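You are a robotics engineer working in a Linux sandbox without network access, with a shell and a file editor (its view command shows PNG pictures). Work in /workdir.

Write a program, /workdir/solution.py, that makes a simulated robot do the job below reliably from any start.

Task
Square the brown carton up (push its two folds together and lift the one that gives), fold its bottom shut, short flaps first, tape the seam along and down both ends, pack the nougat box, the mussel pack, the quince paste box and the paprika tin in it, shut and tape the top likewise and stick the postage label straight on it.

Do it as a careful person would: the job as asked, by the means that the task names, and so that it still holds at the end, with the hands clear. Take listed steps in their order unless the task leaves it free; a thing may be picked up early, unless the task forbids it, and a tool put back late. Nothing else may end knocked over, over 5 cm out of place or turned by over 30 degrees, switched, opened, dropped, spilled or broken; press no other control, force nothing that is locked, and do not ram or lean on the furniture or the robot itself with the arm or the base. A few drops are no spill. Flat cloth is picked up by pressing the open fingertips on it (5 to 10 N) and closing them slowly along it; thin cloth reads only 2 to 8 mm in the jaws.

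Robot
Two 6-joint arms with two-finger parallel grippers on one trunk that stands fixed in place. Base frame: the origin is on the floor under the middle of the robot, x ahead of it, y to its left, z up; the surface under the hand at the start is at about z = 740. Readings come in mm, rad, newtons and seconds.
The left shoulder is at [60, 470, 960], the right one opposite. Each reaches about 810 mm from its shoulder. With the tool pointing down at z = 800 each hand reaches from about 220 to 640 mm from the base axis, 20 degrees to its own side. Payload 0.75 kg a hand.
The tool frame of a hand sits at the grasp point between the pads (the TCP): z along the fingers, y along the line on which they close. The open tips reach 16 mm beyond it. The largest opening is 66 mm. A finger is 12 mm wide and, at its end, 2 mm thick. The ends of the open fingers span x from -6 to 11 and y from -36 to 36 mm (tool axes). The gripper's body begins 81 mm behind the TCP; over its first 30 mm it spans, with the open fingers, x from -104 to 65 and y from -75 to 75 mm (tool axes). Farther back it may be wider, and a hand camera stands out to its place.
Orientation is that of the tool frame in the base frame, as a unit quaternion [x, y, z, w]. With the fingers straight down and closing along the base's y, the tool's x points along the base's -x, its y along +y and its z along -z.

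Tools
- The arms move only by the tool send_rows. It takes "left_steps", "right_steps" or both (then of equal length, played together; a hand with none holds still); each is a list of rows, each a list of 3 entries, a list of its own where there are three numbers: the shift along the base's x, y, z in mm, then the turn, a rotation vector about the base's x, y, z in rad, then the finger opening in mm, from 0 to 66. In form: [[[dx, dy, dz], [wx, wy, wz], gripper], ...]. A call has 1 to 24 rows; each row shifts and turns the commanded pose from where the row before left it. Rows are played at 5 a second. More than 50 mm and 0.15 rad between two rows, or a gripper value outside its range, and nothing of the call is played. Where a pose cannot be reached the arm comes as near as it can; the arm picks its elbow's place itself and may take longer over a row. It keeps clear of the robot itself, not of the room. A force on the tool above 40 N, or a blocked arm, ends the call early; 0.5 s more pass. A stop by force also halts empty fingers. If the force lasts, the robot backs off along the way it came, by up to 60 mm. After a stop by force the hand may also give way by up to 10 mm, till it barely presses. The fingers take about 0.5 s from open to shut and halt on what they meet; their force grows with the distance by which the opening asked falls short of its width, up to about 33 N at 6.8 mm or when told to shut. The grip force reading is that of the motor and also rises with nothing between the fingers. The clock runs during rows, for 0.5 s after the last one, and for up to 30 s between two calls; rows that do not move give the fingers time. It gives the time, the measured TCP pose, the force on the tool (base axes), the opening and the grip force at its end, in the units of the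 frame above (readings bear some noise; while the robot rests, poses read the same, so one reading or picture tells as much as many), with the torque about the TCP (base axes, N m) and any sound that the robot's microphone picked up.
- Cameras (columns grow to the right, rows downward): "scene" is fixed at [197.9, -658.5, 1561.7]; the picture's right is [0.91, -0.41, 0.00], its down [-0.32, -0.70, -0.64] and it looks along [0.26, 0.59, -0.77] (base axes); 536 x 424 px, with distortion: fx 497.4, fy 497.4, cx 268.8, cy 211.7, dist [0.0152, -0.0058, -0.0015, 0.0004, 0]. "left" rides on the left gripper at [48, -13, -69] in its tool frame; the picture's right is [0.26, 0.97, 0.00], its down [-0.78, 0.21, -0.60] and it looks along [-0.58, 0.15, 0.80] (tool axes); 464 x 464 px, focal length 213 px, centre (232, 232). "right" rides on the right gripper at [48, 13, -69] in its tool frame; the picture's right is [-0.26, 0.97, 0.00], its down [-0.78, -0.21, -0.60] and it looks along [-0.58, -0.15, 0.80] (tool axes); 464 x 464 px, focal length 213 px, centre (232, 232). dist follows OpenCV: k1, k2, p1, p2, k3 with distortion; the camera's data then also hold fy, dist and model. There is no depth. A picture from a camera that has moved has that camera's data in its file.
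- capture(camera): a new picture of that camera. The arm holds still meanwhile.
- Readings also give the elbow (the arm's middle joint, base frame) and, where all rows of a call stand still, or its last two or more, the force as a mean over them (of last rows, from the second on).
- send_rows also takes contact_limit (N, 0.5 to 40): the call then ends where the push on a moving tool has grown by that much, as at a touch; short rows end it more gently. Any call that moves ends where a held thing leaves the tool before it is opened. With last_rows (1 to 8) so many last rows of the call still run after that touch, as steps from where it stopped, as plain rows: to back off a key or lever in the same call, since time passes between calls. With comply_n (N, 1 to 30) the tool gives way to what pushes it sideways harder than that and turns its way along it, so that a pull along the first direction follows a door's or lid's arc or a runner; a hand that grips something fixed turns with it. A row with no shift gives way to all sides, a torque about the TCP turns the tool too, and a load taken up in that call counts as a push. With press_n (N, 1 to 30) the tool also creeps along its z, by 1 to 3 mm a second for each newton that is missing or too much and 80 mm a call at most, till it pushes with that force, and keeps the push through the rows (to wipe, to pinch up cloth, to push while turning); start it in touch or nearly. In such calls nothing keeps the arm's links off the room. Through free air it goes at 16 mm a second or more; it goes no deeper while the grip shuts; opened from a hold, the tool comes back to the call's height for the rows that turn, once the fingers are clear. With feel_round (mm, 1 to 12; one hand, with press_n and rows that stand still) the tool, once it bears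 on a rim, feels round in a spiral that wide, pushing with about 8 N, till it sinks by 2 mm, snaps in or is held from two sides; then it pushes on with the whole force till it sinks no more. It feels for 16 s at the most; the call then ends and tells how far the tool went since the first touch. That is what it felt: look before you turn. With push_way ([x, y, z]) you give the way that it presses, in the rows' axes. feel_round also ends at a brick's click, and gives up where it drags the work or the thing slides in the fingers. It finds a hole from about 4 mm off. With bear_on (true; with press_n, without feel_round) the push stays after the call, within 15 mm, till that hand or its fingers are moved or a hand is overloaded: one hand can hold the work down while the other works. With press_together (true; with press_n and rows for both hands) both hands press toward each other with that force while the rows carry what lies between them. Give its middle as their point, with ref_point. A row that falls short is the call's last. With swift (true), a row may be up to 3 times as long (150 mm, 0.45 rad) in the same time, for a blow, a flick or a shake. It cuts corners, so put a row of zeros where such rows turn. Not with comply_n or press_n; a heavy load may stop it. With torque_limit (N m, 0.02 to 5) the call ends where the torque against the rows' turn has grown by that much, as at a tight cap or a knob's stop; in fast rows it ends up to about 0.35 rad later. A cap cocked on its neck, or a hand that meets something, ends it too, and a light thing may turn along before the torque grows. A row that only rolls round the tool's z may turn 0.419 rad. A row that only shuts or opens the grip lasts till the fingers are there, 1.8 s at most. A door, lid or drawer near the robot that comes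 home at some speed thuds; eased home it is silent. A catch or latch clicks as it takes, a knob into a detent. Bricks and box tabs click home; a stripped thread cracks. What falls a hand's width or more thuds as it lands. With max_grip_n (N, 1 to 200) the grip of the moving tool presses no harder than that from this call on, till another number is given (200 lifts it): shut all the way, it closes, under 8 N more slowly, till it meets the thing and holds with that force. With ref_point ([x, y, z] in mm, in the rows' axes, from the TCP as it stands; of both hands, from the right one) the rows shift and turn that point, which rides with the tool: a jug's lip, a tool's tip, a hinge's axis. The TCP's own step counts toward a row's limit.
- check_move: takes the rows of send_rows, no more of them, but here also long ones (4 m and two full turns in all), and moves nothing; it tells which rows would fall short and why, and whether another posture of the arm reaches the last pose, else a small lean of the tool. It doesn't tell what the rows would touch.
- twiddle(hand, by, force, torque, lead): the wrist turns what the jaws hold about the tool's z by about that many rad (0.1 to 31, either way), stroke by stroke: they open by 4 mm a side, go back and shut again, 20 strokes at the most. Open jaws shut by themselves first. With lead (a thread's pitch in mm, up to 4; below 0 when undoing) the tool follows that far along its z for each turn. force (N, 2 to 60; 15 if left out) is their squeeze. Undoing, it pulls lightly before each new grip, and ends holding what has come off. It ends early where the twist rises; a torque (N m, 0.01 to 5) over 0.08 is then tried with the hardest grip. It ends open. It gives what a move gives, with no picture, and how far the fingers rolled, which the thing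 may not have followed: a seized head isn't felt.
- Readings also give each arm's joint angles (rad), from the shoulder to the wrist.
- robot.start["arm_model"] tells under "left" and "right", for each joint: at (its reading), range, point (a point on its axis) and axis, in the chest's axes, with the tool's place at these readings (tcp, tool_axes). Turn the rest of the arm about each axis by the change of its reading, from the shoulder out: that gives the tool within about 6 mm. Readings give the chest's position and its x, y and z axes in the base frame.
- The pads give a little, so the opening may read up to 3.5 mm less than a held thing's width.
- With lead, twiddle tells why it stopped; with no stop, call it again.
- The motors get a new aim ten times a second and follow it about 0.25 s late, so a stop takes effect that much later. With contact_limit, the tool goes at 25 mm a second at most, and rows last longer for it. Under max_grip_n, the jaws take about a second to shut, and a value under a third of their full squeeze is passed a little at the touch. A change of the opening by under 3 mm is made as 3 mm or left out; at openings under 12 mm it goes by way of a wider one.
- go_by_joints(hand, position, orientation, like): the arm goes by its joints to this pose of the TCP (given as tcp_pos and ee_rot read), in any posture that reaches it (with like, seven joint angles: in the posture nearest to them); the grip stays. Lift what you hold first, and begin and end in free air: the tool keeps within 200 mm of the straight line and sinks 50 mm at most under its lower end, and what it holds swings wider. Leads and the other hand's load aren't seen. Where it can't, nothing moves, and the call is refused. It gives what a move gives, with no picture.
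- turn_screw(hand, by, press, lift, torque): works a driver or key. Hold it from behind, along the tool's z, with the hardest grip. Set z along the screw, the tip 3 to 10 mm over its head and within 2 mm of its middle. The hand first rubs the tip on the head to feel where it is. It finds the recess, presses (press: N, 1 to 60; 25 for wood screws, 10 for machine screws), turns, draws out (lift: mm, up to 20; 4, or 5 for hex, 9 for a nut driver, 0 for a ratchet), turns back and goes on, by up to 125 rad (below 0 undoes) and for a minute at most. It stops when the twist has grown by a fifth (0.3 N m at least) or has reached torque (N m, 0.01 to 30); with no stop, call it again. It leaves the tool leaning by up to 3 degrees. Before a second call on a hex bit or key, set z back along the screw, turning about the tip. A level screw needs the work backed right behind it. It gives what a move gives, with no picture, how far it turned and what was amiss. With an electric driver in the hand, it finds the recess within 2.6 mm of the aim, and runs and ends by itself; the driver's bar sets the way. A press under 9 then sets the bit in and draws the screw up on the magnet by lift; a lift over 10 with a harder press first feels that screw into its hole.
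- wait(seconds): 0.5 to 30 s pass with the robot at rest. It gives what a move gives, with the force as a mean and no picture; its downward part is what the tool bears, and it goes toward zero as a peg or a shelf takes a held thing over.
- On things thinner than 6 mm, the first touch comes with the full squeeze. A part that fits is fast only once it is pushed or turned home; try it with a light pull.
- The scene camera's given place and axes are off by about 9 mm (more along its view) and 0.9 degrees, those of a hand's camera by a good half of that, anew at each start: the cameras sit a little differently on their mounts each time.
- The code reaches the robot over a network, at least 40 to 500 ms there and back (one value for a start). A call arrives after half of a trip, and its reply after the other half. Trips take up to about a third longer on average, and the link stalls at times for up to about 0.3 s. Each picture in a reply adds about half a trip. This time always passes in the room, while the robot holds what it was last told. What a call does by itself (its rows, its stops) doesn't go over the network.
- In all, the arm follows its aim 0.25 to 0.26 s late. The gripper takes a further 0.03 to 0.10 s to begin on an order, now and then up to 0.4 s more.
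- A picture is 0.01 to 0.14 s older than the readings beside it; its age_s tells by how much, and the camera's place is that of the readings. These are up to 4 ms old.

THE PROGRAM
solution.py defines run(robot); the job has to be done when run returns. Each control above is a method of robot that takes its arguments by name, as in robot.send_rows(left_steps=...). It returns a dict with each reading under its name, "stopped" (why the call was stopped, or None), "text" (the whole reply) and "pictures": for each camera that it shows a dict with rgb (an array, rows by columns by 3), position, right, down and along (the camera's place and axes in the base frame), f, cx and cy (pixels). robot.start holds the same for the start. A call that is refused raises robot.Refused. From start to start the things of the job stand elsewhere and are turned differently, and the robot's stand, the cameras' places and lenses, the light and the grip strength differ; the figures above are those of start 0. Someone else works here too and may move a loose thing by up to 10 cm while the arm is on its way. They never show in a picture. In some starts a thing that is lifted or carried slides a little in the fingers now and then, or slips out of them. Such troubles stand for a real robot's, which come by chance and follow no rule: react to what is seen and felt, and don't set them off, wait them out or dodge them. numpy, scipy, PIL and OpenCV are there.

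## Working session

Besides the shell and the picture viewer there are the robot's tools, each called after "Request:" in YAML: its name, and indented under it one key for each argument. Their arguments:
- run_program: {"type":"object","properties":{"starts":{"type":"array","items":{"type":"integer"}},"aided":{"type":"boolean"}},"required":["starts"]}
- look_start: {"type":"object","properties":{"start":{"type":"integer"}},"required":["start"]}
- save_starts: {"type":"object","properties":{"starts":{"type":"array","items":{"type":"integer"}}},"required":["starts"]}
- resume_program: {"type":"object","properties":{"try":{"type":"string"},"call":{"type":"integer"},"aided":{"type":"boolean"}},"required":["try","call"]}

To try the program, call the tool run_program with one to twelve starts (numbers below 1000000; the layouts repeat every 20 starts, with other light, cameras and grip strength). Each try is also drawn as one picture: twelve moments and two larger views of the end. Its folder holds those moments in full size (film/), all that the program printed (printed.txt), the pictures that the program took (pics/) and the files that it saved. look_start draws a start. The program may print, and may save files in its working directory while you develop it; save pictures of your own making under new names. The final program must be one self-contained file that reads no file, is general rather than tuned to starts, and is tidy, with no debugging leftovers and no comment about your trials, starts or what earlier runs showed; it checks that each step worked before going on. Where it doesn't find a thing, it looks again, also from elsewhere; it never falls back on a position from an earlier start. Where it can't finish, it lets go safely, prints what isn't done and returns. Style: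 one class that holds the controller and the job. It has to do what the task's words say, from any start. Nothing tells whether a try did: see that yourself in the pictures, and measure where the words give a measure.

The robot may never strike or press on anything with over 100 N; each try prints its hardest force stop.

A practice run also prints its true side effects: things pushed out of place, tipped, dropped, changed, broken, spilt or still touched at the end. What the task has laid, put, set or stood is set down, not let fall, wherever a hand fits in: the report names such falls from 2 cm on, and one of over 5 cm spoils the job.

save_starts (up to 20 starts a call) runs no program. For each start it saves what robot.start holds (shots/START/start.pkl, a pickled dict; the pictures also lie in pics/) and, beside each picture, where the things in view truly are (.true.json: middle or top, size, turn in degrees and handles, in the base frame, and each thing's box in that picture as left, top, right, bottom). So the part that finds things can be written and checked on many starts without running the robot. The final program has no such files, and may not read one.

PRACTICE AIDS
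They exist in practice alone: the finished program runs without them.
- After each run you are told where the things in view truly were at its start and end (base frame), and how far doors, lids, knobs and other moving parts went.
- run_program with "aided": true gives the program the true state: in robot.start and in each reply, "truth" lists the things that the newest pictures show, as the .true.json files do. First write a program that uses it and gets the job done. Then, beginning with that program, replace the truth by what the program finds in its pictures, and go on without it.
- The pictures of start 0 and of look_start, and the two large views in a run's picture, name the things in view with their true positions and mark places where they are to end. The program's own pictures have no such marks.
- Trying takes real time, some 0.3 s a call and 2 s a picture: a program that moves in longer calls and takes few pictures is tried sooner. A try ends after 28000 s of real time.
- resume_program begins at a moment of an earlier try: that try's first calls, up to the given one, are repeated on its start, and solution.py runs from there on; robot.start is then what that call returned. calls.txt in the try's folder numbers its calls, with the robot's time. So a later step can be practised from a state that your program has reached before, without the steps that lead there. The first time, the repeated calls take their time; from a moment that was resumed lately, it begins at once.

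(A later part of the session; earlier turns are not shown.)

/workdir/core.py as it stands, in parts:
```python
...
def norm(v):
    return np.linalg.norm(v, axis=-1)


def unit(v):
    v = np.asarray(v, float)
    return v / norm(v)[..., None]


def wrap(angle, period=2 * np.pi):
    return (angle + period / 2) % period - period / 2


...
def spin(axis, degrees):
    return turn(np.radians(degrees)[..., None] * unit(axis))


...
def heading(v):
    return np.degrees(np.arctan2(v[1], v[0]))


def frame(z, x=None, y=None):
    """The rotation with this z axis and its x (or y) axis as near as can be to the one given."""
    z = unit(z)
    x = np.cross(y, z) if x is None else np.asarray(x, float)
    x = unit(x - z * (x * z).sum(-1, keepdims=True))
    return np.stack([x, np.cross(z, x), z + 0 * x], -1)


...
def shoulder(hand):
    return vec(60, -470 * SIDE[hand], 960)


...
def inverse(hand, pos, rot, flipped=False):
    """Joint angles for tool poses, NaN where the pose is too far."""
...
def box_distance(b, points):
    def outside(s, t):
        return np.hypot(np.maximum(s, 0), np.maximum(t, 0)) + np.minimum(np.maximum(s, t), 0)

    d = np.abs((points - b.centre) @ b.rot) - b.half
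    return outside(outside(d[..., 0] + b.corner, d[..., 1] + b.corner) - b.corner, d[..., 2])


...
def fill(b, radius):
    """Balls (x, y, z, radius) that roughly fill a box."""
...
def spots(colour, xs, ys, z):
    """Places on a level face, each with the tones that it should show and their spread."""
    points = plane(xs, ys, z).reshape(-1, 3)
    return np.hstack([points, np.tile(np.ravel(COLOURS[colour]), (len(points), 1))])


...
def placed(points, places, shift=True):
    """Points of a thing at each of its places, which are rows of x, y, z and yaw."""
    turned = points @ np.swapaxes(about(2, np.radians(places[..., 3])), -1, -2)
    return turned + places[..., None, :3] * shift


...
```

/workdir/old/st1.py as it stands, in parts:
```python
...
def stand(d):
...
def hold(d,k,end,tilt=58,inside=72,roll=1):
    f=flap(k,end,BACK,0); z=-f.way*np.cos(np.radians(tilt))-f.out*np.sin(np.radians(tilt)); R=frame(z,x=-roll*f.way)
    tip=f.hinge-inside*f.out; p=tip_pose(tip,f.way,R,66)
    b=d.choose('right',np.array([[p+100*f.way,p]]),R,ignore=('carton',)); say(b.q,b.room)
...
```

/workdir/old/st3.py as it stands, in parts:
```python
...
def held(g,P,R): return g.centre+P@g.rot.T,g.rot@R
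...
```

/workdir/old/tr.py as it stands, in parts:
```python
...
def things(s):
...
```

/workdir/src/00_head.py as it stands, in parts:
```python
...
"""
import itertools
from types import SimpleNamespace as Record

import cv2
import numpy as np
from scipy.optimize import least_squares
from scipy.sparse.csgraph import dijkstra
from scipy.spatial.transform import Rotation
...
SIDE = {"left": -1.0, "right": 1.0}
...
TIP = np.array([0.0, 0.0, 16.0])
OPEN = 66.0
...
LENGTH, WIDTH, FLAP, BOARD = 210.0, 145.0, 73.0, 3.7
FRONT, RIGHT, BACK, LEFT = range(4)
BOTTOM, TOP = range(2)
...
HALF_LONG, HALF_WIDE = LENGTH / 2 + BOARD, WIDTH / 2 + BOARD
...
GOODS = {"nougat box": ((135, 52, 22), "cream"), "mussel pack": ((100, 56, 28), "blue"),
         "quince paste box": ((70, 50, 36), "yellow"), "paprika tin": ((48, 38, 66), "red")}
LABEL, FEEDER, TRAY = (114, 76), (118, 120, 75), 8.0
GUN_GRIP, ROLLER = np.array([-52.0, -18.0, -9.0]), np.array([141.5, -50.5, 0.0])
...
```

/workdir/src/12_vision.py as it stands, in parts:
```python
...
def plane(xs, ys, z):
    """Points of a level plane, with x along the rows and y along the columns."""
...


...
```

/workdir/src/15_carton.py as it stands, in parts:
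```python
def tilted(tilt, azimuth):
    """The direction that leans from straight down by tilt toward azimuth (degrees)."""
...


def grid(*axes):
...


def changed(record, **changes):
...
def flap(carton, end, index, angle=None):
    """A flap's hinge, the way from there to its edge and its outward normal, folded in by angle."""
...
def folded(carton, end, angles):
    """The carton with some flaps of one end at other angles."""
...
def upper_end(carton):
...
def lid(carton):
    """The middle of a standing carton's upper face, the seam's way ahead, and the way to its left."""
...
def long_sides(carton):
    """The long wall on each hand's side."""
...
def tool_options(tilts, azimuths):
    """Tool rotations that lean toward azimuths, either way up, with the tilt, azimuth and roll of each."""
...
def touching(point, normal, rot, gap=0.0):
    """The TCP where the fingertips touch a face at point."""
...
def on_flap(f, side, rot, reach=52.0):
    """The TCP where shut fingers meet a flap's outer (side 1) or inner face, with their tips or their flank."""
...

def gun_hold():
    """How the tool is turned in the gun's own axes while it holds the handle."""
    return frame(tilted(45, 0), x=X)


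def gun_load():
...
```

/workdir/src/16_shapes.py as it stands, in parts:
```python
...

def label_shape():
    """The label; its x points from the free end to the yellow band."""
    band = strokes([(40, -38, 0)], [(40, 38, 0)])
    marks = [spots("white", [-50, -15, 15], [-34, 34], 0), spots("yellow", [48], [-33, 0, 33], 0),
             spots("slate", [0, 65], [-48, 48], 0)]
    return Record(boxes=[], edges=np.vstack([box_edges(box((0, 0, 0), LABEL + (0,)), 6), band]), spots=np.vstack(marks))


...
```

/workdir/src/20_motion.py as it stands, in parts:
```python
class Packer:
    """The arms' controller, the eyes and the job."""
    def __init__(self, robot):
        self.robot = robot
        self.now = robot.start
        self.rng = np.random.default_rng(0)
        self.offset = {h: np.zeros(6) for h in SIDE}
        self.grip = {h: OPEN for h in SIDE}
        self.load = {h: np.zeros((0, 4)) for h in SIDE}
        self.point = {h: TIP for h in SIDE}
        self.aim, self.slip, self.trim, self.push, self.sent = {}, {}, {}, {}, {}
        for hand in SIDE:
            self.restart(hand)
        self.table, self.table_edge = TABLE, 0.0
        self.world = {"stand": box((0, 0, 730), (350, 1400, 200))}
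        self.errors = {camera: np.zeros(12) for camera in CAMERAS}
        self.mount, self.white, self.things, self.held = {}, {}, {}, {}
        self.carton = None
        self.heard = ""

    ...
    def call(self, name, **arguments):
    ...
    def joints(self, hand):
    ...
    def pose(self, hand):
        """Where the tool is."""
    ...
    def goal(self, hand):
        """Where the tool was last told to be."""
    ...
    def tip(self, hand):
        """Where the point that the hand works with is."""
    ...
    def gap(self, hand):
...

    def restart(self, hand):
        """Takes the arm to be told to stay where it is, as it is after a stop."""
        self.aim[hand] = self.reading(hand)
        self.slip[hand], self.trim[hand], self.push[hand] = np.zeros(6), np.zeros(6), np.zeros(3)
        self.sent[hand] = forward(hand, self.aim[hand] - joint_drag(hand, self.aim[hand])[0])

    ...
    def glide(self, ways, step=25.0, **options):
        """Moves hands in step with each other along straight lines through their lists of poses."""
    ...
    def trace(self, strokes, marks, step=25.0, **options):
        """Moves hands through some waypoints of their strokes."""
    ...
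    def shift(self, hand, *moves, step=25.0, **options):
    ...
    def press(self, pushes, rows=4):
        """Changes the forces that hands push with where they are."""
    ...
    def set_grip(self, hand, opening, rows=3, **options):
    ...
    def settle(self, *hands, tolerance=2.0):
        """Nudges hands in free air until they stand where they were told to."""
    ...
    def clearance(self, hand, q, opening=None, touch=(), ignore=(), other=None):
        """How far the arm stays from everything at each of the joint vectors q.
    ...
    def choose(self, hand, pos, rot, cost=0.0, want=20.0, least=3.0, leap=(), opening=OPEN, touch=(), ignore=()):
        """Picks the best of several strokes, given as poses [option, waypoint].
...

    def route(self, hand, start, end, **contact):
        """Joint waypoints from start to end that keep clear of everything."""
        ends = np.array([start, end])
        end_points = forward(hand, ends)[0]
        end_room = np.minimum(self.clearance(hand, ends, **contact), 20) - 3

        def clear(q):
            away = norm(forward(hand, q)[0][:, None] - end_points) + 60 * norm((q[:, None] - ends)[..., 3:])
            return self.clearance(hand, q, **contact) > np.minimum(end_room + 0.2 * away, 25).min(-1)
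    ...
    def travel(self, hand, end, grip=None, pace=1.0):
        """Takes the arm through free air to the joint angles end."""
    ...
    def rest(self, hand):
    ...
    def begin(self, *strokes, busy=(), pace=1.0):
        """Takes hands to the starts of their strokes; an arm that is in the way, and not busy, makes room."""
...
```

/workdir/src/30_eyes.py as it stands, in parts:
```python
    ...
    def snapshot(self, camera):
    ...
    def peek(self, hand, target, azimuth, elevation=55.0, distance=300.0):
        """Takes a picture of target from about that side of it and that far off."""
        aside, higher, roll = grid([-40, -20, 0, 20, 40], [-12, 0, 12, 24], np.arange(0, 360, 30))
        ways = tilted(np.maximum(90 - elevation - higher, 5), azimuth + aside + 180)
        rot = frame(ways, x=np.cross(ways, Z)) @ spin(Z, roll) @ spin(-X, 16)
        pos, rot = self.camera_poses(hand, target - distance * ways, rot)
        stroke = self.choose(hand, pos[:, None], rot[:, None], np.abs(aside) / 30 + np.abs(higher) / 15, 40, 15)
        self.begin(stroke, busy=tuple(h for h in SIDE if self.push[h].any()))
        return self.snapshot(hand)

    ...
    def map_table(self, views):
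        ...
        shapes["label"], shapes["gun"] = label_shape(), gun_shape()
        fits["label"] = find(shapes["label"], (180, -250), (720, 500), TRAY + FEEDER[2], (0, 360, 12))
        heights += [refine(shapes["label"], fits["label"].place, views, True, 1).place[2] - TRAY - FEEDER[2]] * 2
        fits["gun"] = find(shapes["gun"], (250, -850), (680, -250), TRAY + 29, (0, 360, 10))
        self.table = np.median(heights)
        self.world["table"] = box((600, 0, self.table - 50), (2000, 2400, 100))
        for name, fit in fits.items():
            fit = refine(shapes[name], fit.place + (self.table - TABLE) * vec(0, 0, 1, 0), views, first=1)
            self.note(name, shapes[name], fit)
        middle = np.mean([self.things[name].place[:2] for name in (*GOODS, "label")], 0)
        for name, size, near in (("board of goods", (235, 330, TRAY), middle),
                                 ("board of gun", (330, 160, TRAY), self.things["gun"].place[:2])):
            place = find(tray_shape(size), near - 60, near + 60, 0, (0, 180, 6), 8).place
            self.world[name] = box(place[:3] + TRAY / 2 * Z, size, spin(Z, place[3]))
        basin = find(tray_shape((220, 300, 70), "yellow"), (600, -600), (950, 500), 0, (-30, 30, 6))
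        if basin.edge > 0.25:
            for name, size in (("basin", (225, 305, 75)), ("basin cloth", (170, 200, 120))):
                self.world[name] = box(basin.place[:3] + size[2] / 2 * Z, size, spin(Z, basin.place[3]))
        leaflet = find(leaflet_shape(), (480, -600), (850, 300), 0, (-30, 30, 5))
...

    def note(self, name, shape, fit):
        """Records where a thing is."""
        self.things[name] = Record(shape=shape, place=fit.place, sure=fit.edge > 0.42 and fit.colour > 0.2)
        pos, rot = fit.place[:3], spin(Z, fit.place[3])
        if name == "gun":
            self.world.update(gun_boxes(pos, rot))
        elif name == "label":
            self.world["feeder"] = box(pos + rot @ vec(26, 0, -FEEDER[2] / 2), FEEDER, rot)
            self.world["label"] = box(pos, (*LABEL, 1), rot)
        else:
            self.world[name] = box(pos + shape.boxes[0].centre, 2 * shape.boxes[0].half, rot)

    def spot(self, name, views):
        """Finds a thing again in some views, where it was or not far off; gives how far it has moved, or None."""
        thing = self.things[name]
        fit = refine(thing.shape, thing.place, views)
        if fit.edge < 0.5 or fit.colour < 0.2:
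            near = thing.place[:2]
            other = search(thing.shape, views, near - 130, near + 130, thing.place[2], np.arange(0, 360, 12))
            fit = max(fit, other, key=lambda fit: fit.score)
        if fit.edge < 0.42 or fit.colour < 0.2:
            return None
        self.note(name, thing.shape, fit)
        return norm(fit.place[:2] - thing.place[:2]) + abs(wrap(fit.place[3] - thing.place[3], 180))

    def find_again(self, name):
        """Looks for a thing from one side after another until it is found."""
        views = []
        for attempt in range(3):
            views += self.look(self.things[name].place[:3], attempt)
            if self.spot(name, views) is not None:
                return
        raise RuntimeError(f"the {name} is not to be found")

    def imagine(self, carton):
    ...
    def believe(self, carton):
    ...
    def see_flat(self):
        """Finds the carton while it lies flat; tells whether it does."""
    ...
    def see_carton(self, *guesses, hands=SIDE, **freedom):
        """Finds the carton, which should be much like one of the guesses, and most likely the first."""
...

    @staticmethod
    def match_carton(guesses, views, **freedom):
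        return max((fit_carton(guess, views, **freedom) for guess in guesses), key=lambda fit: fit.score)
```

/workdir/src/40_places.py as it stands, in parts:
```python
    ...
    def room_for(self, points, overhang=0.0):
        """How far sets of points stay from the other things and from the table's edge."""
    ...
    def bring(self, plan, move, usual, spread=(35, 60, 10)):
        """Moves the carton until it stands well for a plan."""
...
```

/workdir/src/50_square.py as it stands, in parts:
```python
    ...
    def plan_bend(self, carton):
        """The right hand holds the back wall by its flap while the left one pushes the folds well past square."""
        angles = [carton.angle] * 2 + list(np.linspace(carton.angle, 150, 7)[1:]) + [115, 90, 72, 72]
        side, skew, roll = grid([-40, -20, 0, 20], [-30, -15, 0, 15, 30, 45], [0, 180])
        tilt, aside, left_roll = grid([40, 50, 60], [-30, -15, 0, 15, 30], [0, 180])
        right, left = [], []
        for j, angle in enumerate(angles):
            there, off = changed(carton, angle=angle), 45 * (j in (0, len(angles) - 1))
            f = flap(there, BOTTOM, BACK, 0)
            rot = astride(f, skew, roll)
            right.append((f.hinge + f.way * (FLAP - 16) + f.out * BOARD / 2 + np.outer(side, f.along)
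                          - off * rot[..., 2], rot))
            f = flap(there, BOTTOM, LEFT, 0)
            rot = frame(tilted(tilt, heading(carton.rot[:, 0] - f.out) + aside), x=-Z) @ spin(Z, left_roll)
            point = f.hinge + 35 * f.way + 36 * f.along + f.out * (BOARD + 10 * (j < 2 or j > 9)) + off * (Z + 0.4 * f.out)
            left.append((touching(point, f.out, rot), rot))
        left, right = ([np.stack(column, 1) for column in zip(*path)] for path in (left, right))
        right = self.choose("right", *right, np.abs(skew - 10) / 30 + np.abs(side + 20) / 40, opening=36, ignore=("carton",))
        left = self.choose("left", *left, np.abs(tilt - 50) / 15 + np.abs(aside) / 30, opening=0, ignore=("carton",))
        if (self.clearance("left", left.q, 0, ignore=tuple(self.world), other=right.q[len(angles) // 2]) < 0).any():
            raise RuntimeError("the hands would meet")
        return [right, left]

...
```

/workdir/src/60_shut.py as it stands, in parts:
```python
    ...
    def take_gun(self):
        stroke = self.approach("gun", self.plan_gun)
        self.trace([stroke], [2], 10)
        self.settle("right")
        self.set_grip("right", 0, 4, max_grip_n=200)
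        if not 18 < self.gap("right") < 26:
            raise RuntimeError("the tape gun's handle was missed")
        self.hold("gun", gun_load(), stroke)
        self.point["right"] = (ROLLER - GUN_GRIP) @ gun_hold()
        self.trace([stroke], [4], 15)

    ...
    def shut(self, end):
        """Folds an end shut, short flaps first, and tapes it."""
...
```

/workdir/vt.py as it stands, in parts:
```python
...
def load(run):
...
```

```bash
cd /workdir
cat > src/35_handling.py <<'EOF'
    # ------------------------------------------------------------------ taking things and letting go
    # A stroke that takes a thing begins: over it, close to it, at it, lifted a little, lifted clear.

    def approach(self, name, plan):
        """Brings a hand close to a thing, with a last look on the way; gives the stroke that plan made for it."""
        for _ in range(4):
            stroke = plan()
            self.begin(stroke, busy=self.pushing())
            moved = self.spot(name, [self.snapshot(stroke.hand)])
            if moved is None:
                self.find_again(name)
            elif moved < 15:
                stroke, before = plan(), stroke
                if stroke.hand == before.hand and np.abs(stroke.q[0] - before.q[0]).max() < 0.6:
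                    self.trace([stroke], [1])
                    self.settle(stroke.hand, tolerance=1.5)
                    return stroke
        raise RuntimeError(f"the {name} cannot be got at")

    def grasp(self, name, stroke, width, force, balls):
        """Goes on to a thing, grips it and lifts it."""
        hand = stroke.hand
        self.trace([stroke], [2], 10)
        if norm(self.pose(hand)[0] - stroke.pos[2]) > 9:
            raise RuntimeError(f"the fingers did not get round the {name}")
        self.settle(hand)
        self.set_grip(hand, 0, 5, max_grip_n=force)
        if abs(self.gap(hand) - width) > 4.5:
            self.set_grip(hand, stroke.opening)
            raise RuntimeError(f"the {name} was missed")
        self.held[hand], self.load[hand] = name, balls
        self.homes.setdefault(name, (stroke, self.things[name]))
        self.world = {key: b for key, b in self.world.items() if not key.startswith(name)}
        self.trace([stroke], [3], 6)
        self.trace([stroke], [4], 15)

    def let_go(self, hand, opening):
        self.homes.pop(self.held[hand])
        self.set_grip(hand, opening, 4)
        self.unload(hand)

    def unload(self, hand):
        self.load[hand], self.point[hand] = np.zeros((0, 4)), TIP
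        return self.held.pop(hand)

    def put_back(self, hand):
        """Sets what a hand holds down where it was taken from."""
        name = self.held[hand]
        stroke, thing = self.homes[name]
        self.travel(hand, stroke.q[4], pace=0.7)
        self.trace([stroke], [3])
        self.settle(hand)
        self.glide({hand: [(stroke.pos[2] - 3 * Z, stroke.rot[2])]}, 6)
        self.let_go(hand, stroke.opening)
        self.note(name, thing.shape, thing.place)
        self.trace([stroke], [1, 0])

    def withdraw(self, hand):
        """Stops a hand pushing or pinching, and backs it off by the freest way."""
        self.press({hand: np.zeros(3)}, 2)
        if hand not in self.held and 1.5 < self.gap(hand) < 36:
            self.set_grip(hand, 36)
        pos, rot = self.goal(hand)
        if self.clearance(hand, self.joints(hand)) > 30:
            return
        back = -rot[:, 2]
        ways = unit(np.array([Z, back, Z + back, Z + 2 * back * [1, 1, 0], 3 * Z + back]))
        q = inverse(hand, pos + ways[:, None] * np.linspace(10, 70, 5)[:, None], np.broadcast_to(rot, (5, 5, 3, 3)),
                    self.aim[hand][4] + self.offset[hand][4] < 0)
        room = np.where(np.isnan(q).any((1, 2)), -np.inf, self.clearance(hand, np.nan_to_num(q)).sum(-1))
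        self.shift(hand, 70 * ways[np.argmax(room)], step=15)

    def free_hands(self):
        """Gets both hands clear and empty; gives the names of things that have slipped from them."""
        lost = [self.unload(hand) for hand in list(self.held) if self.held[hand] != "label" and self.gap(hand) < 10]
        for step in (self.withdraw, self.withdraw, self.put_back):
            for hand in ("right", "left"):
                if step == self.withdraw or hand in self.held:
                    with suppress(*self.troubles):
                        step(hand)
        return lost

    def attempt(self, step, *arguments):
        """Tries a step; where it fails, frees the hands and looks how things stand."""
        try:
            step(*arguments)
        except self.troubles as trouble:
            print(f"{step.__name__}: {trouble}")
            for name in self.free_hands():
                self.find_again(name, np.mean([self.tip(hand) for hand in SIDE], 0))
            self.see_anyhow()
EOF
cat > src/70_pack.py <<'EOF'
    # ------------------------------------------------------------------ packing

    def plan_spread(self, carton):
        """Each hand bends a long flap outward, so that a hand fits in."""
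        strokes = []
        for hand, index in long_sides(carton).items():
            inward, start = SIDE[hand] * lid(carton)[2], np.clip(carton.flaps[TOP, index], -30, 25)
            rot, tilt, azimuth, roll = tool_options([15, 22, 30, 38], heading(inward) + vec(-30, -15, 0, 15, 30))
            pos = [on_flap(flap(carton, TOP, index, angle), -1, rot)
                   for angle in np.r_[start + 15, start + 15, np.linspace(start, -95, 7)]]
            pos = [pos[0] + 50 * Z, *pos[1:], pos[-1] + 60 * Z - 15 * inward, pos[-1] + 110 * Z]
            cost = tilt / 10 + np.abs(azimuth - heading(inward)) / 40 + 2 * (roll == 0)
            strokes.append(self.choose(hand, np.stack(pos, 1), rot[:, None], cost, 12, 0, opening=0,
                                       ignore=(f"carton flap {TOP}{index}",)))
        return self.kept_apart(strokes, 1)

    def spread(self):
        strokes = self.plan_spread(self.carton)
        self.begin(*strokes)
        self.settle(*SIDE)
        self.trace(strokes, [1], 20)
        self.trace(strokes, range(2, 9), 10)
        self.call("wait", seconds=3)
        self.believe(folded(self.carton, TOP, {FRONT: -52, BACK: -52}))
        self.trace(strokes, [9, 10], 15)
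        self.see_carton(loose=[TOP])

    def size_of(self, name):
        return 2 * self.things[name].shape.boxes[0].half

    def plan_move(self, hand, name, place, grips, there, turning, heights):
        """Takes a thing at its place by one of some grips, and sets it down there, turned so, from some heights."""
        pos, rot, cost = grips
        end = there + (turning @ pos[..., None])[..., 0]
        path = [(end + height, turning @ rot) for height in heights]
        if place is not None:
            path = [(placed(pos, place) + z * Z, spin(Z, place[3]) @ rot) for z in (85, 25, 0, 15, 70)] + path
        width = self.size_of(name)[1]
        stroke = self.choose(hand, *(np.stack(column, 1) for column in zip(*path)), cost, 12, -4,
                             leap=[] if place is None else [4], opening=min(width + 10, OPEN),
                             touch=(name, "table", "board", f"carton flap {BOTTOM}"))
        return changed(stroke, grip=(pos[stroke.index], rot[stroke.index]), opening=min(width + 22, OPEN))

    def plan_pack(self, carton, name, hand, place=None):
        """Things at the ends go in leaning about their inner lower edge, to keep the hand off the short flaps."""
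        (_, ahead, left), size, way = lid(carton), self.size_of(name), np.sign(SLOTS[name][0])
        pos, rot, cost = box_grips(size, [-16, -8, 0, 8, 16], [-16, -8, 0, 8, 16])
        i, lean, yaw = grid(np.arange(len(pos)), [12, 16, 20, 24] if way else [0], [0, 180])
        leaning, half = spin(left, -way * lean), way * size[1] / 2 * ahead
        return self.plan_move(hand, name, place, (pos[i], rot[i], cost[i] + lean / 8),
                              self.slot(carton, name)[:3] - half + leaning @ half,
                              leaning @ spin(Z, heading(left) + yaw),
                              [z * Z - way * inward * ahead for z, inward in ((195, 8), (110, 8), (30, 4), (0, 0))])

    def plan_relay(self, name, spot):
        grips = box_grips(self.size_of(name), [-40, -25, -12, 0, 12, 25, 40], [0])
        i, yaw = grid(np.arange(len(grips[0])), [0, 180])
        return self.plan_move("left", name, self.things[name].place, [column[i] for column in grips], spot[:3],
                              spin(Z, spot[3] + yaw), np.outer([70, 35, 12, -2], Z))

    def slot(self, carton, name):
        """The place of a thing in the carton."""
        _, ahead, left = lid(carton)
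        x, y, _ = carton.pos + SLOTS[name][0] * ahead + SLOTS[name][1] * left
        return vec(x, y, self.table + 2 * BOARD, heading(left))

    def meeting_spots(self):
        """Spots of the table where the left hand could leave a thing for the right one, and how bad each is."""
        points = plane(np.arange(max(self.table_edge + 45, 240), 560, 15), np.arange(-260, 260, 15), self.table).reshape(-1, 3)
        bad = sum(np.maximum(norm((points - shoulder(hand))[:, :2]) - reach, 0) / 15
                  for hand, reach in (("left", 610), ("right", 560)))
        for height, wanted in ((20, 80), (70, 80), (110, 110), (150, 110)):
            room = [box_distance(b, points + height * Z) for name, b in self.world.items()
                    if not name.startswith(("table", "board"))]
            bad = bad + np.maximum(wanted - np.min(room, 0), 0) / 15
        rim = np.abs(self.on_board(points))
        return points, bad + np.maximum(35 - rim, 0) / 3

    def on_board(self, points):
        """How far points lie within the rim of the goods' board, seen from above."""
        board = self.world["board of goods"]
        return -box_distance(changed(board, half=board.half + 1000 * Z), points)

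    def meeting_spot(self, name):
        """The place where the left hand best leaves a thing for the right one."""
        points, bad = self.meeting_spots()
        i, yaw = grid(np.argsort(bad)[:120], np.arange(0, 180, 15))
        places = np.column_stack([points[i], yaw])
        corners = self.on_board(placed(self.things[name].shape.edges[:, :3], places))
        places[:, 2] += TRAY * (corners.min(-1) > 0)
        order = np.argsort(bad[i] + self.rng.random(len(i)))
        best, least = None, np.inf
        for count, place in enumerate(places[order][((corners.min(-1) > 0) | (corners.max(-1) < -8))[order]][:150]):
            if count > 25 and least < np.inf:
                break
            room = self.room_for(placed(self.things[name].shape.edges[:, :3], place) + 12 * Z)
            with suppress(RuntimeError):
                strain = self.plan_relay(name, place).strain + self.plan_pack(self.carton, name, "right", place).strain
                if room > 15 and strain < least:
                    best, least = place, strain
        if best is None:
            raise RuntimeError(f"there is no spot to pass the {name} on")
        return best

    def move_good(self, name, plan, place):
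        stroke, size = self.approach(name, plan), self.size_of(name)
        hand, (pos, rot) = stroke.hand, stroke.grip
        self.grasp(name, stroke, size[1], 15, fill(box((size[2] / 2 * Z - pos) @ rot, size, rot.T), 12))
        self.travel(hand, stroke.q[5], pace=0.8)
        for j, step in ((6, 20), (7, 12)):
            self.trace([stroke], [j], step)
            self.settle(hand)
        self.trace([stroke], [8], 6)
        self.let_go(hand, min(size[1] + 10, OPEN))
        self.note(name, self.things[name].shape, place)
        self.trace([stroke], [7, 6, 5], 15)
        if self.spot(name, [self.snapshot(hand)]) is None:
            self.find_again(name)

    def pack_good(self, name):
        """Takes a thing to the carton, or to where the hand that reaches into the carton can take it."""
        def plan(hand):
            return self.plan_pack(self.carton, name, hand, self.things[name].place)

        strains = {}
        for hand in SIDE:
            with suppress(RuntimeError):
                strains[hand] = plan(hand).strain
        hand = min(strains, key=strains.get, default=None)
        if hand and (strains[hand] < 12 or self.things[name].place[1] < 60):
            self.move_good(name, lambda: plan(hand), self.slot(self.carton, name))
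            self.see_carton(loose=[TOP], hands=[hand])
        else:
            spot = self.meeting_spot(name)
            self.move_good(name, lambda: self.plan_relay(name, spot), spot)

    def packed(self, name):
        return (np.abs((self.things[name].place[:3] - self.carton.pos) @ self.carton.rot[:, ::2])
                < (LENGTH / 2, WIDTH / 2)).all()

    def pack(self):
        def whole_plan(carton):
            strokes = self.plan_spread(carton)
            carton = folded(carton, TOP, {FRONT: -52, BACK: -52})
            self.imagine(carton)
            strokes += [self.plan_pack(carton, name, "right") for name in list(GOODS)[:2]]
            return strokes + [Record(strain=2 * self.meeting_spots()[1].min())]

        self.bring(whole_plan, self.carry, (380, -220, -10))
        for name in GOODS:
            for tries_left in range(8, -1, -1):
                if self.packed(name):
                    break
                if not tries_left:
                    raise RuntimeError(f"the {name} is not in the carton")
                if self.carton.flaps[TOP, [FRONT, BACK]].max() > -30:
                    self.attempt(self.spread)
                else:
                    self.attempt(self.pack_good, name)
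        for name in GOODS:
            self.world.pop(name, None)
EOF
cat > src/80_label.py <<'EOF'
    # ------------------------------------------------------------------ labelling

    def plan_label(self, carton):
        """Pinches a corner of the label's free end and lays it lengthwise on a long flap, hanging end first."""
        (top, ahead, left), place = lid(carton), self.things["label"].place
        azimuth, roll, yaw = grid([-75, -68, -60, 60, 68, 75], [0, 180], [0, 180])
        rot, side = frame(tilted(65, azimuth), y=Z) @ spin(Z, roll), np.outer(-np.sign(azimuth), Y)
        corner = (13 - LABEL[0] / 2) * X + (LABEL[1] / 2 - 15) * side
        back, pos = -unit(rot[..., 2] * [1, 1, 0]), corner - rot @ TIP
        path = [(placed(pos + off, place), spin(Z, place[3]) @ rot) for off in
                (60 * back + 35 * Z, 32 * back, 0, 10 * Z - 15 * X, 130 * Z - 30 * X)]
        turning = spin(Z, heading(ahead) + yaw)
        offs = [z * Z - inward * unit(corner) for z, inward in ((120, 16), (85, 16), (65, 16), (45, 10), (25, 4), (10, 1), (0, 0))]
        path += [(top + 3 * Z + (turning @ (pos + 31 * side + off)[..., None])[..., 0], turning @ rot)
                 for off in offs + [35 * back + 2 * Z, 65 * back + 60 * Z]]
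        pos, rot = (np.stack(column, 1) for column in zip(*path))
        strokes = []
        for hand in SIDE:
            with suppress(RuntimeError):
                strokes.append(self.choose(hand, pos, rot, (75 - np.abs(azimuth)) / 10, 8, -5, leap=[4], opening=20,
                                           ignore=("label",), touch=("carton",)))
        if not strokes:
            raise RuntimeError("no hand can take the label to the carton")
        stroke = min(strokes, key=lambda stroke: stroke.strain)
        middle = top + 31 * turning[stroke.index] @ side[stroke.index]
        return changed(stroke, opening=26, place=vec(*middle, heading(ahead) + yaw[stroke.index]))

    def lay_label(self):
        stroke = self.approach("label", lambda: self.plan_label(self.carton))
        hand, (place, rot) = stroke.hand, (self.things["label"].place, stroke.rot[2])
        hanging = box((place[:3] - 35 * Z - stroke.pos[2]) @ rot, (90, LABEL[1], 70), rot.T @ spin(Z, place[3]))
        self.grasp("label", stroke, 0, 200, fill(hanging, 20))
        self.travel(hand, stroke.q[5], pace=0.4)
        self.settle(hand)
        self.trace([stroke], range(6, 12), 6)
        self.let_go(hand, 12)
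        self.trace([stroke], [12], 5)
        self.trace([stroke], [13])
        self.things["label"] = Record(shape=label_shape("card"), place=stroke.place)
        self.see_carton()
        self.find_again("label")

    def plan_smooth(self):
        """A fingertip rubs the label from its middle to each end, along three lines."""
        place = self.things["label"].place
        marks = [(x * end, y, z) for y in (0, -27, 27) for end in (1, -1) for x, z in ((0, 20), (0, 0), (50, 0), (50, 20))]
        points = placed(np.array([(0, 0, 70)] + marks + [(0, 0, 70)], float), place)
        rot, tilt, _, _ = tool_options([10, 25, 40], place[3] + vec(-90, 90))
        pos = np.stack([touching(point, Z, rot) for point in points], 1)
        return self.choose("right", pos, rot[:, None], tilt / 20, opening=0, touch=("carton", "label"))

    def smooth(self):
        stroke = self.plan_smooth()
        self.begin(stroke)
        for j in range(1, len(stroke.pos) - 1, 4):
            self.trace([stroke], [j])
            self.trace([stroke], [j + 1], 8, pushes={"right": -4 * Z})
            self.trace([stroke], [j + 2], 10)
            self.trace([stroke], [j + 3], pushes={"right": np.zeros(3)})
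        self.trace([stroke], [-1])

    def labelled(self):
        off = np.abs((self.things["label"].place[:3] - self.carton.pos) @ self.carton.rot[:, ::2])
        return (off < (HALF_LONG, HALF_WIDE)).all()

    def stick_label(self):
        for _ in range(4):
            if not self.labelled():
                self.bring(lambda carton: [self.plan_label(carton)], self.shove, (370, -130, -10), (35, 60, 15))
                self.attempt(self.lay_label)
        if not self.labelled():
            raise RuntimeError("the label is not on the carton")
        self.attempt(self.smooth)
        if abs(wrap(self.things["label"].place[3] - heading(lid(self.carton)[1]), 180)) > 8:
            raise RuntimeError("the label sits askew")
EOF
cat > src/90_job.py <<'EOF'
    # ------------------------------------------------------------------ the job

    def steps(self):
        return {"looking over the table": self.survey,
                "squaring the carton up": self.square_up,
                "shutting and taping its bottom": lambda: self.shut(BOTTOM),
                "turning it over": self.turn_over,
                "packing it": self.pack,
                "shutting and taping its top": lambda: self.shut(TOP),
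                "sticking the label on": self.stick_label}

    def work(self):
        steps = self.steps()
        try:
            for name in list(steps):
                steps[name]()
                del steps[name]
        except self.troubles as trouble:
            print(f"Stopped, as {trouble}. Not done: {', '.join(steps)}.")
        self.free_hands()
        for hand in SIDE:
            with suppress(*self.troubles):
                self.rest(hand)


def run(robot):
    Packer(robot).work()
EOF
python3 - <<'EOF'
import re
def sub(f,a,b,n=1):
    s=open(f).read(); assert a in s,(f,a); open(f,'w').write(s.replace(a,b) if n==0 else s.replace(a,b,n))
sub('src/00_head.py','import itertools\n','import itertools\nfrom contextlib import suppress\n')
sub('src/00_head.py','from scipy.optimize import least_squares\n','')
sub('src/00_head.py','LABEL, FEEDER, TRAY =','SLOTS = {"nougat box": (-63, 0), "mussel pack": (65, 0), "quince paste box": (0, 28), "paprika tin": (0, -40)}\nLABEL, FEEDER, TRAY =')
sub('src/20_motion.py','''self.mount, self.white, self.things, self.held = {}, {}, {}, {}''','''self.mount, self.white, self.things, self.held, self.homes = {}, {}, {}, {}, {}
        self.troubles = RuntimeError, robot.Refused''')
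sub('src/20_motion.py','''    def restart(self, hand):''','''    def pushing(self):
        return tuple(hand for hand in SIDE if self.push[hand].any())

    def restart(self, hand):''')
sub('src/20_motion.py','''    def route(self, hand''','''    def kept_apart(self, strokes, *marks):
        """Gives back two hands' strokes if the arms stay clear of each other at some waypoints."""
        first, second = strokes
        for j in marks:
            if self.clearance(first.hand, first.q[j], first.opening, ignore=tuple(self.world), other=second.q[j]) < 0:
                raise RuntimeError("the hands would meet")
        return strokes

    def route(self, hand''')
sub('src/50_square.py','''        if (self.clearance("left", left.q, 0, ignore=tuple(self.world), other=right.q[len(angles) // 2]) < 0).any():
            raise RuntimeError("the hands would meet")
        return [right, left]''','''        return self.kept_apart([right, left], 1, 4, 7)''')
sub('src/30_eyes.py','busy=tuple(h for h in SIDE if self.push[h].any()))','busy=self.pushing())')
sub('src/30_eyes.py','''self.note(name, shapes[name], fit)''','''self.note(name, shapes[name], fit.place)''')
sub('src/30_eyes.py','''    def note(self, name, shape, fit):
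        """Records where a thing is."""
        self.things[name] = Record(shape=shape, place=fit.place, sure=fit.edge > 0.42 and fit.colour > 0.2)
        pos, rot = fit.place[:3], spin(Z, fit.place[3])''','''    def note(self, name, shape, place):
        """Records where a thing is."""
        self.things[name] = Record(shape=shape, place=place)
        pos, rot = place[:3], spin(Z, place[3])''')
sub('src/30_eyes.py','''            self.world["feeder"] = box(pos + rot @ vec(26, 0, -FEEDER[2] / 2), FEEDER, rot)
            self.world["label"] = box(pos, (*LABEL, 1), rot)''','''            self.world["label"] = box(pos, (*LABEL, 1), rot)
            if pos[2] < self.table + TRAY + FEEDER[2] + 8:
                self.world["feeder"] = box(pos + rot @ vec(26, 0, -FEEDER[2] / 2), FEEDER, rot)''')
sub('src/30_eyes.py','self.note(name, thing.shape, fit)','self.note(name, thing.shape, fit.place)')
sub('src/30_eyes.py','''    def find_again(self, name):
        """Looks for a thing from one side after another until it is found."""
        views = []''','''    def find_again(self, name, near=None):
        """Looks for a thing from one side after another until it is found."""
        views = []''')
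sub('src/30_eyes.py','''    @staticmethod
    def match_carton''','''    def see_anyhow(self):
        """Finds the carton when it may have fallen over or flat."""
        carton = self.carton
        if carton.angle < 60 and abs(carton.rot[2, 1]) < 0.5:
            if not self.see_flat():
                self.see_carton(changed(carton, angle=45.0), shear=30)
        else:
            self.see_carton(loose=[upper_end(carton)], shear=30 * (carton.angle < 80))

    @staticmethod
    def match_carton''')
sub('src/16_shapes.py','''def label_shape():
    """The label; its x points from the free end to the yellow band."""''','''def label_shape(ground="slate"):
    """The label on a ground of some colour; its x points from the free end to the yellow band."""''')
sub('src/16_shapes.py','spots("slate", [0, 65], [-48, 48], 0)]','spots(ground, [0, 65], [-48, 48], 0)]')
sub('src/15_carton.py','def gun_hold():','''def box_grips(size, pitches, offsets):
    """Tool poses, in the axes of a box that stands on its origin, that hold it by its long sides; and their cost."""
    pitch, offset, roll = grid(pitches, offsets, [0, 180])
    rot = spin(Z, roll) @ spin(Y, pitch) @ frame(-Z, x=-X)
    height = size[2] - max(13, size[2] / 3) + 6 * np.abs(np.sin(np.radians(pitch)))
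    return np.outer(offset, X) + np.outer(height, Z) - rot @ TIP, rot, np.abs(pitch) / 15 + np.abs(offset) / 12


def gun_hold():''')
sub('src/60_shut.py','''        stroke = self.approach("gun", self.plan_gun)
        self.trace([stroke], [2], 10)
        self.settle("right")
        self.set_grip("right", 0, 4, max_grip_n=200)
        if not 18 < self.gap("right") < 26:
            raise RuntimeError("the tape gun's handle was missed")
        self.hold("gun", gun_load(), stroke)
        self.point["right"] = (ROLLER - GUN_GRIP) @ gun_hold()
        self.trace([stroke], [4], 15)''','''        self.grasp("gun", self.approach("gun", self.plan_gun), 22, 200, gun_load())
        self.point["right"] = (ROLLER - GUN_GRIP) @ gun_hold()''')
EOF
grep -n least_squares src/*.py; sed -n 45,115p src/12_vision.py
```

```text
    keys = {key.pt: cv2.KeyPoint(*key.pt, key.size, 0, key.response, key.octave) for key in sift.detect(grey, mask)}
    keys, descriptors = sift.compute(grey, [key for key in keys.values() if key.size < 14])
    if len(keys) < 2:
        return Record(pixels=np.zeros((0, 2)), places=np.zeros((0, 3)), descriptors=np.zeros((0, 128)))
    places = points[0, 0] + step * np.array([(key.pt[1] - 0.25, key.pt[0] - 0.25, 0) for key in keys])
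    return Record(pixels=project(view, places), places=places, descriptors=unit(np.sqrt(descriptors)))


def matches(views):
    """Pairs of sights that seem to show the same spot: the two views' numbers and the two directions."""
    found, pairs = [features(view) for view in views], []
    for (i, a), (j, b) in itertools.combinations(enumerate(found), 2):
        if min(len(a.places), len(b.places)) < 2:
            continue
        far = np.sqrt(np.maximum(2 - 2 * a.descriptors @ b.descriptors.T, 0))
        far[norm(a.places[:, None] - b.places) > 200] = 2
        best, (first, second) = far.argmin(1), np.partition(far, 1, axis=1)[:, :2].T
        good = np.flatnonzero((first < 0.8 * second) & (first < 0.5) & (far.argmin(0)[best] == np.arange(len(best))))
        pairs += [(i, j, sights(views[i], a.pixels[k]), sights(views[j], b.pixels[best[k]]))
                  for k in good[np.argsort(first[good])[:60]]]
    return [np.array(column) for column in zip(*pairs)]


def misses(pos, rot, pairs):
    """The angles (rad) by which pairs of sights miss each other."""
    i, j, a, b = pairs
    a, b, base = np.einsum("nij,nj->ni", rot[i], a), np.einsum("nij,nj->ni", rot[j], b), pos[j] - pos[i]
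    return (np.cross(a, b) * base).sum(-1) / np.hypot(norm(np.cross(a, base)), norm(np.cross(b, base)))


def true_camera(view, error):
    """A camera's place, given the errors of its arm's six joints and the shift and turn of its mount."""
    pos, rot = view.mount[0] + error[6:9], turn(error[9:]) @ view.mount[1]
    if view.camera == "scene":
        return pos, rot
    tool_pos, tool_rot = forward(view.camera, view.joints + error[:6])
    return tool_pos + tool_rot @ pos, tool_rot @ rot


def calibrate(views, pairs):
    """The errors of the cameras that make matching sights meet."""
    usual = np.array([[0.04] * 6 + [5.0] * 3 + [0.006] * 3] * 2 + [[0.0] * 6 + [7.0] * 3 + [0.015] * 3])

    def errors(x):
        return dict(zip(CAMERAS, x.reshape(3, 12) * usual))

    def miss_at(x):
        return misses(*map(np.array, zip(*[true_camera(view, errors(x)[view.camera]) for view in views])), pairs)

    x = np.zeros(36)
    for scale in np.repeat([0.05, 0.025, 0.012, 0.006, 0.003, 0.002, 0.002], 2):
        miss = miss_at(x)
        weight = 1 / (1 + (miss / scale) ** 2) / max(scale, 0.004)
        slope = np.array([(miss_at(x + 1e-3 * step) - miss) / 1e-3 * weight for step in np.eye(36)])
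        x = x - np.linalg.solve(slope @ slope.T + np.eye(36), slope @ (miss * weight) + x)
    return errors(x)


def tones(rgb):
    """Brightness, red against green and green against blue, all as logarithms."""
    r, g, b = np.moveaxis(np.log(rgb.astype(np.float32) + 10), -1, 0)
    return np.stack([(r + 2 * g + b) / 4, r - g, g - b], -1)


def colour_cast(views):
    """The tones of white in some pictures of one camera."""
    tone = np.concatenate([tones(view.rgb)[view.clear > 0][::7] for view in views])
    tone = tone[tone[:, 0] > np.percentile(tone[:, 0], 60)]
    tone = tone[tone[:, 2] < np.percentile(tone[:, 2], 15) + 0.06]
    return np.median(tone, 0).astype(np.float32)
```

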